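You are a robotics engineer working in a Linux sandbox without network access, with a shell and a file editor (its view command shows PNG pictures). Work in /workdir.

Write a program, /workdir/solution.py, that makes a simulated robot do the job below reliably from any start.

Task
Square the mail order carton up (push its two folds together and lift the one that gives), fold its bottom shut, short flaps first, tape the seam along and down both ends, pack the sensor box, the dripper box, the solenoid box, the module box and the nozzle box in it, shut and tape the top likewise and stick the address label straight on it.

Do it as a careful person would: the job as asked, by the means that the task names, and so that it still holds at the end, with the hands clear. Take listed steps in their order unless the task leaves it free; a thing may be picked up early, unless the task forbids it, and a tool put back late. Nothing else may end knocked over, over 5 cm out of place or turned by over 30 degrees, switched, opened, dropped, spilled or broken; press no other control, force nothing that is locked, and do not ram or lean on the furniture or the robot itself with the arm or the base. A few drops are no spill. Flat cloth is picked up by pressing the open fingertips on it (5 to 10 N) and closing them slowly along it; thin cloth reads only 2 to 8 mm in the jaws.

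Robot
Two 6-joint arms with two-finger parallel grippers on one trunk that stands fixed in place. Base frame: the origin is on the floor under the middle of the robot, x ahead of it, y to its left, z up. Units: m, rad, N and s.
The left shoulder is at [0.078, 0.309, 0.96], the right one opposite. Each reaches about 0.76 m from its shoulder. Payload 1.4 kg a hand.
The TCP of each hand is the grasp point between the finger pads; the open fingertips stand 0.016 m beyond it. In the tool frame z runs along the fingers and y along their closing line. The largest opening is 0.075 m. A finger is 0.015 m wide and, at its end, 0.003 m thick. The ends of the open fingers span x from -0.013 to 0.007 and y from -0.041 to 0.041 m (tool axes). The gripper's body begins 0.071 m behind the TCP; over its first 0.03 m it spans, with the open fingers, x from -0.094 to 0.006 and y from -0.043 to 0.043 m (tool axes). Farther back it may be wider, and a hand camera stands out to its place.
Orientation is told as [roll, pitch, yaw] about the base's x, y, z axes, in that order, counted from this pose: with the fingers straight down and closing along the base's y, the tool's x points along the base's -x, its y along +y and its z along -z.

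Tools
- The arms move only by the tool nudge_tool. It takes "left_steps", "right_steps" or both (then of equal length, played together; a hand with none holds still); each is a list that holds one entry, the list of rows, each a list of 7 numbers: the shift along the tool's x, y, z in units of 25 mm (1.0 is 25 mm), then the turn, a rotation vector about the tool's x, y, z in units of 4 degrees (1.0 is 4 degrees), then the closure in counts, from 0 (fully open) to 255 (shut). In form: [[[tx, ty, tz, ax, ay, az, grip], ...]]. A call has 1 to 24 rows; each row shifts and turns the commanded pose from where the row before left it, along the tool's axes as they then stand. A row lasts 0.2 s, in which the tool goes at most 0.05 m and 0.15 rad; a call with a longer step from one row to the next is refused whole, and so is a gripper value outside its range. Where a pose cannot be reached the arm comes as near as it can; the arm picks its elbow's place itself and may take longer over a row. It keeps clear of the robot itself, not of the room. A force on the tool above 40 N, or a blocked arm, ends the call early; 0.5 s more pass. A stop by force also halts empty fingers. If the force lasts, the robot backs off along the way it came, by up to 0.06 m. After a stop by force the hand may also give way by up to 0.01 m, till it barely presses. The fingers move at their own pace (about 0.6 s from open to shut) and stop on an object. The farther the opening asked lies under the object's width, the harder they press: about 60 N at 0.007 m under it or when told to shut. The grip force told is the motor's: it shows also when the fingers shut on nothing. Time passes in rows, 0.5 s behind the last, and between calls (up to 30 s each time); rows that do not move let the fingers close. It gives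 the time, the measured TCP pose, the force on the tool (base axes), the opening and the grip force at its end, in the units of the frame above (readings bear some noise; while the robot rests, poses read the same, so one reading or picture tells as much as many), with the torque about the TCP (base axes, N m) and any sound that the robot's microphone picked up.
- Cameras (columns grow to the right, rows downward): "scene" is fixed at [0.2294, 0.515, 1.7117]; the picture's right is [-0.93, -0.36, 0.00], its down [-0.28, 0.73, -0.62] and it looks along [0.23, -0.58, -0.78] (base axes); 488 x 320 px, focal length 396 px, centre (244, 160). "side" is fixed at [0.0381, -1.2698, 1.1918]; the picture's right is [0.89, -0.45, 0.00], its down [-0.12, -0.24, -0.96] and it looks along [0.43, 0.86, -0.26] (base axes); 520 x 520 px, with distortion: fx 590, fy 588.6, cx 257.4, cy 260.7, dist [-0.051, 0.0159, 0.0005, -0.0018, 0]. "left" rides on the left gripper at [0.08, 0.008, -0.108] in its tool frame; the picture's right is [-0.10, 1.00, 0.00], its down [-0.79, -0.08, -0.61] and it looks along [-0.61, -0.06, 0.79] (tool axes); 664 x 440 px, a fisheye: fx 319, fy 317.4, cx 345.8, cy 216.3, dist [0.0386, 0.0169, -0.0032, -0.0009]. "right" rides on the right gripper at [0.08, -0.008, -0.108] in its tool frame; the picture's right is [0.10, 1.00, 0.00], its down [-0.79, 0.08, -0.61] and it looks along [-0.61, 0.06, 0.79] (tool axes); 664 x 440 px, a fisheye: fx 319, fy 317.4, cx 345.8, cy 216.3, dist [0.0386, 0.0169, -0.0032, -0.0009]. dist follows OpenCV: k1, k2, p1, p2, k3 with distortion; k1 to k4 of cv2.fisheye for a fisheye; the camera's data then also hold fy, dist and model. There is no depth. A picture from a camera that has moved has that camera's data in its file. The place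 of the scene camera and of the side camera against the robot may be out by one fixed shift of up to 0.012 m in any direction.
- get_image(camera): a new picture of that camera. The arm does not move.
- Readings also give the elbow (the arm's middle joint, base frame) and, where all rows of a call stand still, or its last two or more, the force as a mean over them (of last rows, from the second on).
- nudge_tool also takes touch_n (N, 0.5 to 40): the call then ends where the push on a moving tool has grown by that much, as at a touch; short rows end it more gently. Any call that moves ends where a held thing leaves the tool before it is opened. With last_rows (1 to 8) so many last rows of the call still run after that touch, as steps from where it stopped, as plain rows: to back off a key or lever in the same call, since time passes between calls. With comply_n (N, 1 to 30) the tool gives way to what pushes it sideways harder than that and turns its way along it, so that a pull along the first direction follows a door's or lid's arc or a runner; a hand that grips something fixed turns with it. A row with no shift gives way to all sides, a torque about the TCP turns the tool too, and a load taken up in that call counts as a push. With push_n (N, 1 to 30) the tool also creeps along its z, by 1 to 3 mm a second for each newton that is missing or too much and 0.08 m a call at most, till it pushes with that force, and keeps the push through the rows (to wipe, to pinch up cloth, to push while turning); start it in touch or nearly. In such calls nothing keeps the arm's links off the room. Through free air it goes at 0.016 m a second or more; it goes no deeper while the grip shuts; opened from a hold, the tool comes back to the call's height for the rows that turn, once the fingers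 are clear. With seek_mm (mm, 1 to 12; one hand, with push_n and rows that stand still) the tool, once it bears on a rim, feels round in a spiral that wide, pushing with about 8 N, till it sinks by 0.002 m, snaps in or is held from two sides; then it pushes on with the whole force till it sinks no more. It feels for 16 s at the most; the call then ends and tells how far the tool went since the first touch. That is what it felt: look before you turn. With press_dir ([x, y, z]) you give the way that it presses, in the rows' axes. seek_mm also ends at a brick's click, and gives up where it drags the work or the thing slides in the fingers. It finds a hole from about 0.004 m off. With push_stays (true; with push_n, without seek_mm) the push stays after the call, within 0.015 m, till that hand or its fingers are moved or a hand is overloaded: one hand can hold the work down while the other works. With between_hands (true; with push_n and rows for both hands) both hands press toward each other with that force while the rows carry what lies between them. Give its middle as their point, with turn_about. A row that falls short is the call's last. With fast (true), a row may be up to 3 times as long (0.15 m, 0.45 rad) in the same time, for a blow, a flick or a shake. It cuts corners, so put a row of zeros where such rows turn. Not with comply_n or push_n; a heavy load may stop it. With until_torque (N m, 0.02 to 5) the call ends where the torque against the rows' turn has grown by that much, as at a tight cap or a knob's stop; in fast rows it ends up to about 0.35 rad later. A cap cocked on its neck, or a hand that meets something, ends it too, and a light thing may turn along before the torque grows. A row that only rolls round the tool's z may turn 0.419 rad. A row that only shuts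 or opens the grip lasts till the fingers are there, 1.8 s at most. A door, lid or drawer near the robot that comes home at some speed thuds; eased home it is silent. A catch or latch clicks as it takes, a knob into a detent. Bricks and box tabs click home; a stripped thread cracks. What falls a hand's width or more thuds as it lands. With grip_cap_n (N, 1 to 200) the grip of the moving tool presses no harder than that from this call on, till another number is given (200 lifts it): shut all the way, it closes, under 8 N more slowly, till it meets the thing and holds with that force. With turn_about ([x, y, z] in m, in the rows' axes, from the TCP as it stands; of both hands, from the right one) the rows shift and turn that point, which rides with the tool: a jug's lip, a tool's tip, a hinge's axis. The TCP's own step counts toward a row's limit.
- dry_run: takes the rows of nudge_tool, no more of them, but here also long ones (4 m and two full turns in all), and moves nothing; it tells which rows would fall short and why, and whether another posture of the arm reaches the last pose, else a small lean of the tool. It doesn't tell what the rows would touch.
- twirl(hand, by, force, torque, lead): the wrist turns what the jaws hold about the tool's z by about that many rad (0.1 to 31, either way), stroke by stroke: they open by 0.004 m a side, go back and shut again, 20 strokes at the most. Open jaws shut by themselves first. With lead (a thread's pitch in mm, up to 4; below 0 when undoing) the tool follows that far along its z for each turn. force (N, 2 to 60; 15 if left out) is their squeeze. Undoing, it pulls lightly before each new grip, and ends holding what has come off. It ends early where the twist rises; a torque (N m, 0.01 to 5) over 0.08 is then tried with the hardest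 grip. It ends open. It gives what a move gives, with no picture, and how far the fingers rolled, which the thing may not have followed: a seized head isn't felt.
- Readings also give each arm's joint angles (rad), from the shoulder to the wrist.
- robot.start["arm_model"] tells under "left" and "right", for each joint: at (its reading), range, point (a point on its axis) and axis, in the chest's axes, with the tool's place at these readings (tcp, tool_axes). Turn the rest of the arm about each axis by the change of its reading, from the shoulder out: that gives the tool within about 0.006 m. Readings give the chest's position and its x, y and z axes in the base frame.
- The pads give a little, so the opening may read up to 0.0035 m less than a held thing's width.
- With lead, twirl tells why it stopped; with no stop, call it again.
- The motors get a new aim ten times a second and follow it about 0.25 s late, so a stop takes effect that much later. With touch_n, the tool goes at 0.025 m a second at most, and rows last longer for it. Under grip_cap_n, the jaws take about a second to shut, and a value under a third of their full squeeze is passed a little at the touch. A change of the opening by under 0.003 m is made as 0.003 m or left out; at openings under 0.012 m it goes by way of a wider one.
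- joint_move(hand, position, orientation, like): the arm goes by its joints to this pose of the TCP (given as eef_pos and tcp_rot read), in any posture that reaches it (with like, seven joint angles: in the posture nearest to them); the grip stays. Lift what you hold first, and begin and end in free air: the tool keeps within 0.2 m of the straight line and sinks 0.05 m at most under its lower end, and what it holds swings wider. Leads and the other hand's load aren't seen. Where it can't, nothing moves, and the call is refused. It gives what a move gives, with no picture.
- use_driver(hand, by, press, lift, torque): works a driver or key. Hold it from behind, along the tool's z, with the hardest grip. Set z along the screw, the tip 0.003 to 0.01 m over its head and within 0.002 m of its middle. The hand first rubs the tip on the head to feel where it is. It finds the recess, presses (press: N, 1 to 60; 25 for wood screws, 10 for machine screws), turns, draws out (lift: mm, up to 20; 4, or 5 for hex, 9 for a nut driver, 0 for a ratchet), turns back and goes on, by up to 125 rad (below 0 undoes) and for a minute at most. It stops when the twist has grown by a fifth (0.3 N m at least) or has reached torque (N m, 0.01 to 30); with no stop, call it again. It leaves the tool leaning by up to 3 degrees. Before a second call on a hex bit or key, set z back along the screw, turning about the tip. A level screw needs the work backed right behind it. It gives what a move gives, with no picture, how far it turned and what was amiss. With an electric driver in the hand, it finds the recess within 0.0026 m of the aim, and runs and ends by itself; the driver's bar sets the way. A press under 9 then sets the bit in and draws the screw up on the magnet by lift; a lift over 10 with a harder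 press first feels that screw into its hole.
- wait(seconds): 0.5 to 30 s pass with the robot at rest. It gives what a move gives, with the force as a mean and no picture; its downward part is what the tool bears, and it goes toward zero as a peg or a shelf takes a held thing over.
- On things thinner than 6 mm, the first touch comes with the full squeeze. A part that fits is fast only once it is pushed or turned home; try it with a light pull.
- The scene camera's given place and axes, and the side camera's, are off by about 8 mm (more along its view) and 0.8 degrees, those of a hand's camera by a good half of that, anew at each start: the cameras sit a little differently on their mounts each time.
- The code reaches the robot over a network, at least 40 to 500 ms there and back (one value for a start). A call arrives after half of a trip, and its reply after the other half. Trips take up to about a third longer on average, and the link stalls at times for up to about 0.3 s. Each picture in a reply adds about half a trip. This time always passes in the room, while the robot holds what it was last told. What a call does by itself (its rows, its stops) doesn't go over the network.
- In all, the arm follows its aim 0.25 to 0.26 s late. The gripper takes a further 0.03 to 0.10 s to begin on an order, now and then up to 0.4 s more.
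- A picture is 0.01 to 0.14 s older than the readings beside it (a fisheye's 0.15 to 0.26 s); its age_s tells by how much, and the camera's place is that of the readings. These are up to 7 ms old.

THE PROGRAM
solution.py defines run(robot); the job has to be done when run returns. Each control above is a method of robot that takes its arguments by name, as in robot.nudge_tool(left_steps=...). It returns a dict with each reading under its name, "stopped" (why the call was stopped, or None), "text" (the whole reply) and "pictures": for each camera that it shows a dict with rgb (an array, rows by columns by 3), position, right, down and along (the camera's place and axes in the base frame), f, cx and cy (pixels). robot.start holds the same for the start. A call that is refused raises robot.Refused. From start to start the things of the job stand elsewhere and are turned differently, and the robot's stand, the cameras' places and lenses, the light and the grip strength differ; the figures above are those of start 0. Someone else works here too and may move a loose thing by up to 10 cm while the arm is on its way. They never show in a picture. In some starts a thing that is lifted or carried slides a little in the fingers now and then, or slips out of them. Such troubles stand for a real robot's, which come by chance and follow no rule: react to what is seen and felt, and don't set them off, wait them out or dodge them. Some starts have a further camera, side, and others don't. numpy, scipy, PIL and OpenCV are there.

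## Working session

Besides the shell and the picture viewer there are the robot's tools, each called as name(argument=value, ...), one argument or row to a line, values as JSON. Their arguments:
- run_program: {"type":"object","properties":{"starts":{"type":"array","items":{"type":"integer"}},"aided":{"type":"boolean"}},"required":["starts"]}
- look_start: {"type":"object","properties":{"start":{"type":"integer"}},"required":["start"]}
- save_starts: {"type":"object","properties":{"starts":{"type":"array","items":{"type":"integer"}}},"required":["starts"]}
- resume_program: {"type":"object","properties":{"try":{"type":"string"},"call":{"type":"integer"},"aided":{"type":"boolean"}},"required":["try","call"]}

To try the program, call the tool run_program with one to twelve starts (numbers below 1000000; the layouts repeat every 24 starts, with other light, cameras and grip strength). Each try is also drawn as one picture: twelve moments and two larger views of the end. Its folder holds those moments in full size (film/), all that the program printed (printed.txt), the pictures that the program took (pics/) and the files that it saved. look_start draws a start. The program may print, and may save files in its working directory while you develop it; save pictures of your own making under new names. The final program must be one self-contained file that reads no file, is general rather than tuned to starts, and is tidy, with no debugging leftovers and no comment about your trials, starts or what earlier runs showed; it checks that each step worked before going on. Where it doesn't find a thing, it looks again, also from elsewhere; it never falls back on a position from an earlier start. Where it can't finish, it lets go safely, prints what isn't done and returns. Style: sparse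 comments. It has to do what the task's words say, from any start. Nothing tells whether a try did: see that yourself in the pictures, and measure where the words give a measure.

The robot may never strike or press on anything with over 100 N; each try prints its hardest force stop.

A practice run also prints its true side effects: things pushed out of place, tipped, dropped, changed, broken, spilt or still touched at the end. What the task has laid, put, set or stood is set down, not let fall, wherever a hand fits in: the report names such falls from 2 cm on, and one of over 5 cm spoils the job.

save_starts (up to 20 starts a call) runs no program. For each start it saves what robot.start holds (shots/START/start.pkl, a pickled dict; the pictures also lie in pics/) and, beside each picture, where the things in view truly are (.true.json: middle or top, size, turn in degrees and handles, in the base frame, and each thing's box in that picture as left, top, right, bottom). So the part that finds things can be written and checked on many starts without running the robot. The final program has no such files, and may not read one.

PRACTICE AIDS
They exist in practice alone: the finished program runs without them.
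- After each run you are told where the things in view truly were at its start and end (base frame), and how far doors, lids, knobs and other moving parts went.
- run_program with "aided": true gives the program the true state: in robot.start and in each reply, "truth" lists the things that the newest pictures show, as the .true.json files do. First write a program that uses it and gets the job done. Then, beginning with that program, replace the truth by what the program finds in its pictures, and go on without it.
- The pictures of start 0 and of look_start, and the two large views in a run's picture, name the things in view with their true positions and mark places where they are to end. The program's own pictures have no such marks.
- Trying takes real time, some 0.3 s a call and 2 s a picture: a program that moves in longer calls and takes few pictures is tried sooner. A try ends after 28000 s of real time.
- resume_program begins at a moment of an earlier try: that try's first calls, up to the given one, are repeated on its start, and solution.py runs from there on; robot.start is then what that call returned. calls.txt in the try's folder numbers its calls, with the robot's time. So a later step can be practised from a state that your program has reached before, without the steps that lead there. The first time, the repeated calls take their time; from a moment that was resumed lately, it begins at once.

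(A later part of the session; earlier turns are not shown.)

```bash
cd /workdir && ls runs | head -20 | tr '\n' ' '; for r in 005 007; do d=$(ls -d runs/${r}_*|head -1); echo "== $d"; head -c 1500 $d/printed.txt; done; grep -l "fold" exp[2-7].py; sed -n 8,82p src/carton.py; sed -n 236,252p src/job.py; grep -n "def aimed" -A12 src/*.py | head -30
```

```text
003_start0 004_start0 004_start3 005_start0 006_start0 007_start0 008_start0 009_start0 010_start0 011_start0 012_start0 013_start0 014_start0 015_start0 016_start0 017_start0 018_start0 019_start0 020_start0 021_start0 == runs/005_start0
[5] a0 [0.53, -0.195, 0.742] -90.0 0 wall 2 bot [0.0, -0.0, 0.0, 0.0] top [nan, -0.0, nan, 0.0]
      l err mm [-2.4 -2.3  1.5] deg [ 0.1  0.  -0.6] F [-8.2  4.4  1. ] gap 0.0
      r err mm [ 1.7 -6.1  5. ] deg [-1.2 -1.2 -0.2] F [-9.8  5.4  0. ] gap 0.06
[9] a1 [0.53, -0.195, 0.742] -90.0 0 wall 2 bot [0.0, -0.0, 0.0, 0.0] top [nan, -0.0, nan, 0.0]
      l err mm [1.1 2.2 4.6] deg [-0.1 -0.1  0.2] F [-6.7  5.2  2.1] gap 0.0
      r err mm [-3.4 -2.4  6.5] deg [-0.1 -0.2 -0.2] F [-0.2 -1.   1.8] gap 0.06
checkpoint down call 9
[11] a2 [0.53, -0.195, 0.742] -90.0 0 wall 2 bot [0.0, -0.0, 0.0, 0.0] top [nan, -0.0, nan, 0.0]
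      l err mm [1.5 1.9 4.8] deg [-0.2 -0.2  0.2] F [-5.7  5.8  2.5] gap 0.0
      r err mm [ -2.2 -16.9   5.7] deg [-2.3 -0.3 -0.8] F [ 4.6 -7.   3.1] gap 0.06
[13] b8 [0.53, -0.189, 0.742] -90.0 0 wall 2 bot [0.0, -0.0, 0.0, 0.0] top [nan, -0.0, nan, 0.0]
      l err mm [1.9 2.4 4.6] deg [-0.1 -0.3  0.4] F [-5.9  5.6  1.8] gap 0.0
      r err mm [-3.6 -1.2 -7.8] deg [-0.2  1.   0. ] F [-0.1  0.5 -3.4] gap 0.06
[15] b15 [0.53, -0.189, 0.746] -90.0 2 wall 2 bot [0.0, -0.0, 0.0, 0.0] top [nan, -0.0, nan, 0.0]
      l err mm [2.5 2.9 4.3] deg [ 0.1 -0.4  0.5] F [-7.   5.4  1.2] gap 0.0
      r err mm [ -3.4  -2.7 -11.7] deg [-0.1  1.1 -0. ] F [-0.8 -1.1 -3.9] gap 0.06
[17] b30 [0.533, -0.185, 0.758] -90.0 8 wall 2 bot [0.0, -0.0, 0.0, 0.0] top [nan, -0.0, nan, 0.0]
      l err mm [4.6 5.1 3.4] deg [ 0.9 -0.9  1.2] F [-6.4  5.7  1.8] gap 0.0
      r err mm [ -== runs/007_start0
out of reach right [-0.54  1.37 -1.32  0.01 -0.12  1.04] -0.296
out of reach right [-0.54  1.4  -1.32 -0.01 -0.12  1.04] -0.263
out of reach right [-0.54  1.42 -1.32 -0.04 -0.12  1.04] -0.235
out of reach right [-0.54  1.45 -1.32 -0.07 -0.12  1.04] -0.21
out of reach right [-0.54  1.48 -1.32 -0.09 -0.12  1.04] -0.189
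out of reach right [-0.53  1.51 -1.32 -0.12 -0.12  1.04] -0.172
stopped: stopped in row 7 (left hand): the force on the tool passed its limit at 40 N (the readings are from after the stop); the commanded pose is now the measured one 
out of reach right [-0.52  1.51 -1.32 -0.12 -0.12  1.06] -0.129
out of reach right [-0.51  1.51 -1.32 -0.13 -0.12  1.07] -0.088
[10] a1 [0.532, -0.191, 0.743] -91.0 1 wall 2 bot [0.0, -0.0, 0.0, 0.0] top [nan, -0.0, nan, 0.0]
      l err mm [2.4 3.6 5.2] deg [ 0.6 -0.3  0.6] F [-5.7  5.7  3.4] gap 0.0
      r err mm [-11.4  -0.3   3.7] deg [ 0.4  0.4 -0.5] F [ 1.3 -3.8  5.4] gap 0.0498
checkpoint down call 10
[12] F5 [0.532, -0.191, 0.743] -91.0 1 wall 2 bot [0.0, -0.0, 0.0, 0.0] top [nan, -0.0, nan, 0.0]
      l err mm [1.5 1.4 4.7] deg [ 0.4 -0.3  0.3] F [-6.6 11.6  5.4] gap 0.0
      r err mm [-8.9  2.1  4.4] deg [ 0.3  0.5 -0.7] F [-5.9 -2.9  3. ] gap 0.0499
[14] F10 [0.532, -0.19, 0.743] -91.0 1 wall 2 bot [0.0, -0.0, 0.0, 0.0] top [nan, -0.0, nan, 0.0]
      l err mm [ 1.9 -0.7  6.3] deg [ 0.1 -0.5  0.2] F [ 1.1 10.7  4. ] gap 0.0
      r err mm [-10.    4.6   3.9] deg [ 0.5  0.8 -0.4] F [ -0.5 -10.8   6.5] gap 0.0498
[16] F15 FLAT = 2 * D2R


def wall_frames(shear):
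    """Wall frames in the carton's frame: x from bottom to top, z inward, origin on the card's mid-plane."""
    c, s = math.cos(shear), math.sin(shear)
    corners = np.array([[0, LONG / 2, 0], [0, -LONG / 2, 0], [0, -LONG / 2 - WIDE * c, WIDE * s],
                        [0, LONG / 2 - WIDE * c, WIDE * s]]) + [0, 0, CARD / 2]
    frames = []
    for i, turn in enumerate((0, -shear, math.pi, math.pi - shear)):
        R = rx(turn)
        frames.append(pose((corners[i] + corners[(i + 1) % 4]) / 2 - R[:, 2] * CARD / 2, R))
    return frames


def carton_plates(T, shear, bottom, top):
    """Poses and half sizes of the four walls, the four bottom flaps and the four top flaps."""
    poses, halves = [None] * 12, [None] * 12
    for i, W in enumerate(wall_frames(shear)):
        W = T @ W
        high, half = (HIGH_SHORT, WIDE / 2) if i % 2 else (HIGH_LONG, LONG / 2)
        poses[i], halves[i] = W, (high, half, CARD / 2)
        for k, end, angle in ((4, -1, bottom[i]), (8, 1, top[i])):
            R = ry(-end * angle)
            poses[k + i] = W @ pose(np.array([end * high, 0, 0]) + end * FLAP / 2 * R[:, 0], R)
            halves[k + i] = (FLAP / 2, half - SLOT, CARD / 2)
    return np.array(poses), np.array(halves)


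class Carton:
    """Its frame lies in the front wall: x runs from bottom to top, y along the seams, z toward the back wall."""

    def __init__(self, T, shear=FLAT, flaps=np.zeros((2, 4)), taped=0):
        self.T, self.shear, self.flaps, self.taped = T, shear, np.array(flaps, float), taped
        self.flaps[:taped] = math.pi / 2

    def but(self, **changes):
        return Carton(**{**vars(self), **changes})

    def plates(self):
        return carton_plates(self.T, self.shear, *self.flaps)

    def boxes(self, without=()):
        return [box for i, box in enumerate(zip(*self.plates())) if i not in without]

    @property
    def middle(self):
        return self.T @ pose([0, -WIDE / 2 * math.cos(self.shear), CARD / 2 + WIDE / 2 * math.sin(self.shear)])

    def folded(self, end, walls, angle):
        flaps = self.flaps.copy()
        flaps[end, list(walls)] = angle
        return self.but(flaps=flaps)

    def on_flap(self, end, wall, radius, along=0.0, off=0.0):
        """A point on the outer face of a flap, counted from its crease."""
        return apply(self.plates()[0][4 + 4 * end + wall], [(2 * end - 1) * (radius - FLAP / 2), along, -CARD / 2 - off])

    @property
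    def upper(self):
        return int(self.T[2, 0] > 0)

    @property
    def stands(self):
        return bool(abs(self.T[2, 0]) > 0.7)

    def toppled(self):
        """The carton as it would rest after falling over each of its four lower edges."""
        corners = np.vstack([apply(P, half * grid(*[(-1, 1)] * 3).T) for P, half in self.boxes()])
        for way in (sign * unit(axis * [1, 1, 0]) for axis in self.T[:3, :3].T if abs(axis[2]) < 0.7 for sign in (-1, 1)):
            edge = pose((corners @ way).max() * way + TABLE * EZ)
            yield self.but(T=edge @ pose(np.zeros(3), rotv(np.cross(EZ, way) * math.pi / 2)) @ inv(edge) @ self.T)

    def moved(self, M):
        self.T = M @ self.T
    def tip_way(self, arm, tips, normals, states, touched, partner, what):
        """Poses of the shut fingertips that push along the normals at these points, as the carton goes through states."""
        heading, lean, roll = grid(np.arange(-75, 76, 15), np.arange(0, 81, 10), np.arange(-105, 106, 15)) * D2R
        A = aimed(arm.heading(tips[0]) + heading, lean, roll)
        table, *rest = self.fixed()
        return self.thread(arm, tip_pose(np.array(tips)[:, None], A), [rest + s.boxes(without=touched) for s in states],
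                           [[table] + [s.boxes()[k] for k in touched] for s in states], 0, partner, 1 - normals @ A[:, :, 2].T, what)

    def flap_way(self, arm, wall, states, offs, partner, along):
        end = self.carton.upper
        k = 4 + 4 * end + wall
        normals = np.array([s.plates()[0][k, :3, 2] for s in states])
        tips = [s.on_flap(end, wall, 0.07, along, off) for s, off in zip(states, offs)]
        return self.tip_way(arm, tips, normals, states, (k,), partner, "folding a flap"), normals

    def by_side(self, walls):
        return dict(zip(self.arms, sorted(walls, key=lambda i: -self.carton.plates()[0][i, 1, 3])))
src/kin.py:62:def aimed(heading, lean, roll=0.0):
src/kin.py-63-    """Tool axes that lean from straight down toward a heading, rolled from the camera's being underneath."""
src/kin.py-64-    return rz(heading) @ ry(-np.asarray(lean, float)) @ DOWN @ rz(roll)
src/kin.py-65-
src/kin.py-66-
src/kin.py-67-def tip_pose(tip, R):
src/kin.py-68-    return pose(np.asarray(tip, float) - TIP * R[..., 2], R)
```

```bash
cd /workdir && wc -l src/*.py
```

```text
    78 src/aid.py
   401 src/arm.py
    93 src/base.py
    52 src/cam.py
    82 src/carton.py
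    96 src/dev.py
   307 src/eyes.py
  1122 src/job.py
    68 src/kin.py
   352 src/see.py
  2651 total
```

```bash
cd /workdir && sed -n 1,260p src/job.py
```

```text
# ---------------------------------------------------------------- the job
GUN_BALLS = np.array([[0.04 + 0.03 * math.cos(a), 0.007 + 0.03 * math.sin(a), 0, 0.03] for a in np.arange(6) * math.pi / 3]
                     + [[0.138, -0.044, z, 0.018] for z in (-0.012, 0.012)] + [[0.105, -0.03, 0, 0.026]]
                     + [[x, -0.017, 0, 0.017] for x in (-0.14, -0.11, -0.08, -0.05, -0.02)])
ROLLER, ROLLER_R = np.array([0.143, -0.051, 0]), 0.011
FLOOR = TABLE + 2 * CARD
# where the boxes go: from the carton's middle away from the left arm and to the left, and on which other box
SLOTS = {"module": (0.088, 0.033, None), "nozzle": (0.003, 0.033, None), "sensor": (0.071, -0.033, None),
         "dripper": (0.073, -0.033, "sensor"), "solenoid": (0.081, 0.033, "module")}
# where the carton stands for each part of the job: x, y and the heading of its seam
SHORT_FLAPS, TAPING, TIPPING, PACKING = (0.46, -0.14, -60 * D2R), (0.46, -0.14, -35 * D2R), (0.48, -0.1, 0), (0.425, -0.03, -42 * D2R)


def standing(place):
    """An open carton that stands upright at a place."""
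    M = pose([*place[:2], TABLE + CARD / 2 + HIGH_LONG], rz(place[2] - math.pi / 2) @ ry(-math.pi / 2))
    return Carton(M @ pose([0, 0, -WIDE / 2 - CARD / 2]), math.pi / 2, [[math.pi / 2] * 4, [0] * 4])


def floor_frame(carton):
    """Frame on the floor of the open carton, x along it and away from the left arm."""
    M = carton.middle
    return pose([*M[:2, 3], FLOOR], rz(wrap(math.atan2(M[1, 1], M[0, 1]) + 0.7, math.pi) - 0.7))


def end_walls(F):
    return [(F @ pose([end * (LONG / 2 + 0.1), 0, 0]), np.array([0.1, 0.1, up])) for end, up in ((-1, 0.215), (1, 0.183))]


def over_slot(F, T):
    """Where the tool last stops on its way down to these poses in the carton."""
    along, _, high = np.moveaxis((inv(F) @ T)[..., :3, 3], -1, 0)
    return pose(np.multiply.outer(0.25 * np.minimum(0.055 - along, 0), F[:3, 0]) + np.multiply.outer(np.maximum(0.025, 0.063 - high), EZ)) @ T


def arc(length, turn):
    return pose((length * np.sinc(turn / 2 / math.pi))[:, None] * rz(turn / 2)[..., 0], rz(turn))


def gun_grasp(tilt, flip):
    return pose(GUN_GRIP, frame(ry(-np.asarray(tilt, float)) @ -EZ, y=flip * EY))


GUN_GRIP, GUN_TILTS = np.array([-0.07, -0.017, 0]), np.arange(0, 61, 10) * D2R
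GUN_GRASPS, TAPING_GRASP = gun_grasp(GUN_TILTS, 1), gun_grasp(0.1, -1)


class Job(Eyes, Aided):
    def __init__(self, link):
        super().__init__(link)
        self.home = self.gun_spot = self.grasp = None
        self.cleared, self.gun_home, self.labelled, self.unsure = False, False, False, False
        self.long_flaps_shut, self.given_up = False, False
        self.strips, self.drift = 0, 0.0

    @property
    def taped(self):
        return self.carton.taped if self.carton else 0

    def flat_plan(self):
        """How far to push the flat carton sideways, then ahead and round, so that both hands can work on it."""
        M = self.carton.middle
        yaw = math.atan2(M[1, 0], M[0, 0])
        side, ahead, turn = grid(np.arange(-24, 25, 2) / 100, np.arange(25) / 100, np.arange(-50, 31, 4) * D2R + 2 * D2R)
        moves = pose(np.outer(side, EY)) @ arc(ahead, turn)
        front = M @ moves @ inv(M) @ self.carton.T
        x, y = front[:, 0, 3], front[:, 1, 3]
        off = (np.maximum(0.54 + 0.4 * np.maximum(y + 0.25, 0) - x, 0) + np.maximum(x - 0.595, 0) + np.maximum(-0.28 - y, 0)
               + np.maximum(y + 0.165, 0) + 0.15 * np.maximum(np.abs(yaw + turn + 0.25) - 0.09, 0))
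        cost = 10 * off + np.abs(side) + np.abs(ahead) + 0.12 * (side != 0) + 0.12 * (ahead != 0) + 9 * (0.11 * np.abs(turn) > np.abs(ahead) + 1e-6)
        nearest = M[0, 3] + side * M[0, 1] - (HIGH_LONG + FLAP) * M[0, 0] - 0.14 * abs(M[0, 1])
        cost += 100 * np.maximum(0.225 - nearest, 0) * (ahead != 0)
        best = np.argsort(cost)[:600]
        rim = grid((-1, 0, 1), np.linspace(-1, 1, 7), (0,)).T * [HIGH_LONG + FLAP, (LONG + WIDE) / 2, 0] + [0, 0, 0.02]
        leaning = [[x, (LONG + WIDE) / 2 + z, z] for x in (0, 0.07, HIGH_LONG + FLAP) for z in (0.04, 0.08)]
        rim = np.vstack([rim, leaning, [[-0.03, -0.27, 0.03], [-0.03, -0.3, 0.05], [-0.07, -0.31, 0.05]]])
        ends = M @ moves[best]
        room = box_distance(rim @ np.swapaxes(ends[:, :3, :3], 1, 2) + ends[:, None, :3, 3], self.fixed(("table", *SLOTS))).min(-1)
        k = best[np.argmin(cost[best] + 20 * np.maximum(0.025 - room, 0))]
        print('   plan', x[k].round(3), y[k].round(3), ((yaw + turn[k]) / D2R).round(), 'room', room[best == k].round(3))  #dev
        return side[k], ahead[k], turn[k]

    def push_flat(self, contacts, normal, moves):
        """Pushes the flat carton by fingertips at points of its rim through moves, all given in its middle's frame."""
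        c, M = self.carton, self.carton.middle
        frames = M @ np.concatenate([moves[:1], moves[:1], moves, moves[-1:]])
        back, up = np.r_[0.03, 0.02, [0] * len(moves), 0.02], np.r_[0.04, [0.003] * (len(moves) + 1), 0.03]
        states = [c.but(T=F @ inv(M) @ c.T) for F in frames]
        ways, partner = {}, None
        for arm, point in contacts.items():
            tips = [np.r_[apply(F, point - b * normal)[:2], TABLE + u] for F, b, u in zip(frames, back, up)]
            normals = unit(frames[:, :3, :3] @ normal - 2 * EZ)
            ways[arm] = self.tip_way(arm, tips, normals, states, range(12), partner, "pushing the flat carton")
            partner = arm.solve(ways[arm])[0]
        self.reach_both({arm: way[0] for arm, way in ways.items()}, 0)
        self.confirm(*ways)
        self.follow({arm: way[1] for arm, way in ways.items()}, 0.06)
        self.refine(*ways, within=0.002)
        self.follow({arm: way[2:-1] for arm, way in ways.items()}, 0.06)
        self.follow({arm: pose(np.clip(arm.goal - arm.T, -0.02, 0.02)[:3, 3] * [1, 1, 0]) @ arm.goal for arm in ways}, 0.04)
        self.follow({arm: way[-1] for arm, way in ways.items()}, 0.08)
        self.carton = states[-1]
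        self.see_carton()

    def place_flat(self, side, ahead, turn):
        print('flat', self.carton.T[:2, 3], side, ahead, turn / D2R)  #dev
        if side:
            normal, stroke = np.sign(side) * EY, np.linspace(0, min(abs(side), 0.1), 3)
            self.push_flat({self.arms[int(side > 0)]: -normal * (LONG + WIDE + CARD) / 2}, normal, pose(np.outer(stroke, normal)))
        else:
            t = np.linspace(0, 1, 4)
            self.push_flat({arm: 0.14 * arm.side * EY - (HIGH_LONG + FLAP) * EX for arm in self.arms}, EX, arc(ahead * t, turn * t))

    def pin_way(self):
        """Poses of the left fingertips from above the table to the ledge that the flat carton's lower layer has at its near rim."""
        c, yaw = self.carton, math.atan2(*self.carton.T[1::-1, 0])
        steps = np.array([(-70, 0, 55), (-54, 0, 15), (-40, 0, 11), *((x, 0, 7) for x in (-28, -18, -9, -1, 7)), (14, 0, 4)]) / 1000
        heading, lean, roll = grid(np.arange(-60, 21, 10), np.arange(35, 66, 5), np.arange(-120, 121, 15)) * D2R
        A = aimed(yaw + heading, lean, roll)
        options = tip_pose(apply(c.T, np.array([-HIGH_LONG - FLAP, -0.03, -CARD / 2]) + steps), A[:, None])
        opened = [box for a in (40, 90, 125) for box in c.but(shear=a * D2R).boxes(without=(0, 4, 8, 9, 10, 11))]
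        cost = 4 * np.abs(A[:, 2, 0]) + np.abs(heading) + 3 * np.abs(lean - 0.95)
        return options[self.choose(self.left, options, self.fixed(("table",)), opened, 0, False, cost, "holding the lower layer")]

    def pin_layer(self, way):
        """Comes in level between the flat carton's layers, making up for its errors on the way, and bears down on the lower one."""
        L, off = self.left, np.zeros(3)
        trace = lambda tag: print('     ', tag, (apply(inv(self.carton.T), L.tip) * 1e3 + [137, 30, 1.75]).round(1), L.force)  #dev
        self.follow({L: way[1]}, 0.05)
        for T in way[2:]:
            self.follow({L: pose(off) @ T}, 0.03, hold=2)
            off += 0.6 * (apply(T, TIP * EZ) - L.tip)
            trace('in')  #dev
        if L.tip[2] > TABLE + 0.008:
            raise Failed("the left fingertips have missed the lower layer")
        for force in (3, 6, 11, 16):
            L.push = -force * EZ
            self.settle(L, hold=1)
        trace(force)  #dev

    def fold_way(self, angles, radii, offs, partner):
        """Poses of the open right hand whose lower finger is under the right wall at these angles."""
        c, (table, *rest) = self.carton, self.fixed()
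        tips = apply(c.T, (rx(-angles) @ np.c_[0 * offs, -radii, -offs][..., None])[..., 0] + [-0.022, -LONG / 2, CARD / 2])
        tips[:, 2] = np.maximum(tips[:, 2], TABLE + 0.003)
        heading, lean, roll = grid(np.arange(30, 101, 5), np.arange(45, 81, 5), np.arange(60, 106, 15)) * D2R
        A = aimed(heading, lean, roll)
        options = tip_pose(tips, c.T[:3, :3] @ A[:, None]) @ pose(0.0375 * EY)
        ramp = np.arctan2(-A[:, 2, 2], A[:, 1, 2])
        k = self.choose(self.right, options, rest, [table], 0.075, partner, 2 * np.abs(ramp - 0.55) + np.abs(roll - 1.4), "lifting the fold")
        print('ramp', (np.array([ramp[k], heading[k], lean[k], roll[k]]) / D2R).round())  #dev
        return options[k]

    def square(self):
        """Pushes the flat carton's right fold toward the left hand, which holds its lower layer, and lifts it up and over."""
        L, R, c = self.left, self.right, self.carton
        # the right wall's angle, the fingertip's place along and off it, and how hard it pushes
        angle, radius, off, push = np.array([
            (2, 0.195, -0.05, 0), (2, 0.19, 0.006, 0), (2, 0.165, 0.006, 3), (2, 0.145, 0.006, 6), (12, 0.145, 0.006, 6), (25, 0.148, 0.006, 6),
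            (40, 0.15, 0.006, 4), (55, 0.145, 0.006, 2), *((a, 0.135, CARD, 0) for a in (75, 95, 115, 127, 138))]).T * [[D2R], [1], [1], [1]]
        push *= angle > c.shear - 0.05
        pin, k = self.pin_way(), 1
        way = self.fold_way(angle, radius, off, L.solve(pin[-1])[0])
        inward = unit((pin[-1] - way[2])[:3, 3] * [1, 1, 0])
        self.reach_both({L: pin[0], R: way[0]}, {L: 0, R: 0.075})
        self.confirm(L, R)
        self.follow({R: way[1]}, 0.06)
        self.refine(R)
        try:
            self.pin_layer(pin)
            held = L.tip
            for k in range(1, len(way)):
                R.push, L.push = push[k] * inward - 2 * EZ * (k < 4), -0.5 * push[k] * inward - 16 * EZ
                self.follow({R: way[k], L: L.goal}, 0.04 if k < 8 else 0.08, hold=0)
                self.carton = c.but(shear=np.clip(angle[k], c.shear, math.pi / 2))
                print('      lift', round(angle[k] / D2R), ((R.T - R.goal)[:3, 3] @ c.T[:3, :3] * 1e3).round(), ((L.tip - held) @ c.T[:3, :3] * 1e3).round(), R.force, L.force)  #dev
                if push[k] and c.shear == FLAT and (R.T - R.goal)[:3, 3] @ inward > 0.004:
                    raise Failed("the carton slides away")
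                if norm(L.tip - held) > 0.025 or (k > 6 and R.miss > 0.045):
                    raise Failed("the fold doesn't give")
                self.aid_lift(k)  #dev
            self.link.wait(seconds=8)
        finally:
            R.push = None
            self.follow({R: way[k - 1::-1]}, 0.08)
            L.push = None
            self.follow({L: [pose(0.004 * EZ) @ L.goal, pin[1], pin[0]]}, 0.08)
        self.see_carton()

    def pinch(self, arm, force):
        arm.holds = "carton"
        self.jaws({arm: 0}, grip_cap_n=force)

    def tumble(self, end, yaw, target):
        """Frames of the lying carton's middle as this end is raised and it comes to stand at a new place."""
        c = self.carton
        M = c.middle
        now = math.atan2(*((1 - 2 * end) * M[1::-1, 0]))
        start = pose(M[:3, 3], rz(now))
        corners = np.vstack([apply(inv(start) @ P, h * grid(*[(-1, 1)] * 3).T) for P, h in c.boxes()])
        frames, angles = [], np.array([0, 3, 15, 30, 45, 62, 78, 90, 90])
        for t, angle, lift in zip((0, 0.1, 0.4, 0.7, 0.9, 1, 1, 1, 1), angles, (0, 0.025, 0.02, 0.018, 0.018, 0.018, 0.018, 0.02, 0)):
            A = rz(now + wrap(yaw - now) * min(t, angle / 70)) @ ry(angle * D2R)
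            frames.append(pose([*(M[:2, 3] * (1 - t) + np.array(target) * t), TABLE + lift - (corners @ A[2]).min()], A))
        return np.array(frames)

    def stand_up(self, end, yaw, target):
        L, c = self.left, self.carton
        frames = self.tumble(end, yaw, target)
        plates = c.plates()[0]
        k = 4 + 4 * end + np.argmax(plates[:4, 2, 3])
        flap = inv(frames[0]) @ plates[k]
        heading, side, along = grid(np.arange(-65, 66, 5) * D2R, (1, -1), (-0.02, 0, 0.02))
        G = pose(np.c_[0 * along + flap[0, 3] - FLAP / 2 + 0.02, along, 0 * along + flap[2, 3]],
                 frame(rz(heading)[..., 0], y=side[:, None] * EZ))
        ways = frames @ G[:, None]
        ways = np.concatenate([pose(-0.05 * frames[0, :3, 0]) @ ways[:, :1], ways], 1)
        fits = self.rate(L, ways[:, :2], c.boxes(), gap=0.04, partner=False) > 0.3
        way = ways[self.choose(L, ways, self.fixed(), gap=0.03, partner=False, cost=20.0 * ~fits + 10 * np.abs(along), what="standing the carton up")]
        self.approach(L, way, 0.06, 0.004)
        self.confirm(L)
        self.follow({L: way[1]}, 0.06)
        self.pinch(L, 30)
        L.load = (0.1, apply(inv(way[1]), frames[0, :3, 3]))
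        self.follow({L: way[2:9]}, 0.1)
        L.load = None
        self.follow({L: way[9]}, 0.03)
        self.jaws({L: 0.05}, grip_cap_n=200)
        L.release()
        self.follow({L: pose(0.05 * EZ) @ L.goal}, 0.06)
        c.moved(frames[-1] @ inv(frames[0]))
        self.see_carton()

    def tip_way(self, arm, tips, normals, states, touched, partner, what):
        """Poses of the shut fingertips that push along the normals at these points, as the carton goes through states."""
        heading, lean, roll = grid(np.arange(-75, 76, 15), np.arange(0, 81, 10), np.arange(-105, 106, 15)) * D2R
        A = aimed(arm.heading(tips[0]) + heading, lean, roll)
        table, *rest = self.fixed()
        return self.thread(arm, tip_pose(np.array(tips)[:, None], A), [rest + s.boxes(without=touched) for s in states],
                           [[table] + [s.boxes()[k] for k in touched] for s in states], 0, partner, 1 - normals @ A[:, :, 2].T, what)

    def flap_way(self, arm, wall, states, offs, partner, along):
        end = self.carton.upper
        k = 4 + 4 * end + wall
        normals = np.array([s.plates()[0][k, :3, 2] for s in states])
        tips = [s.on_flap(end, wall, 0.07, along, off) for s, off in zip(states, offs)]
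        return self.tip_way(arm, tips, normals, states, (k,), partner, "folding a flap"), normals

    def by_side(self, walls):
        return dict(zip(self.arms, sorted(walls, key=lambda i: -self.carton.plates()[0][i, 1, 3])))

    def crease_way(self, wall, holder=None):
        """The hand and its poses that pinch an upright flap and turn it about its crease as far as there is room."""
        c, end = self.carton, self.carton.upper
        k, out = 4 + 4 * end + wall, (2 * end - 1) * EX
        along, lean, flip = grid(np.arange(-0.09, 0.091, 0.018) * (0.65 if wall % 2 else 1), np.arange(-70, 71, 10) * D2R, (1, -1))
        grasps = pose((FLAP / 2 - 0.014) * out + np.outer(along, EY), frame(rz(lean) @ -out, y=flip[:, None] * EZ))
        angles = np.r_[c.flaps[end, wall], np.arange(15, 76, 10) * D2R]
```

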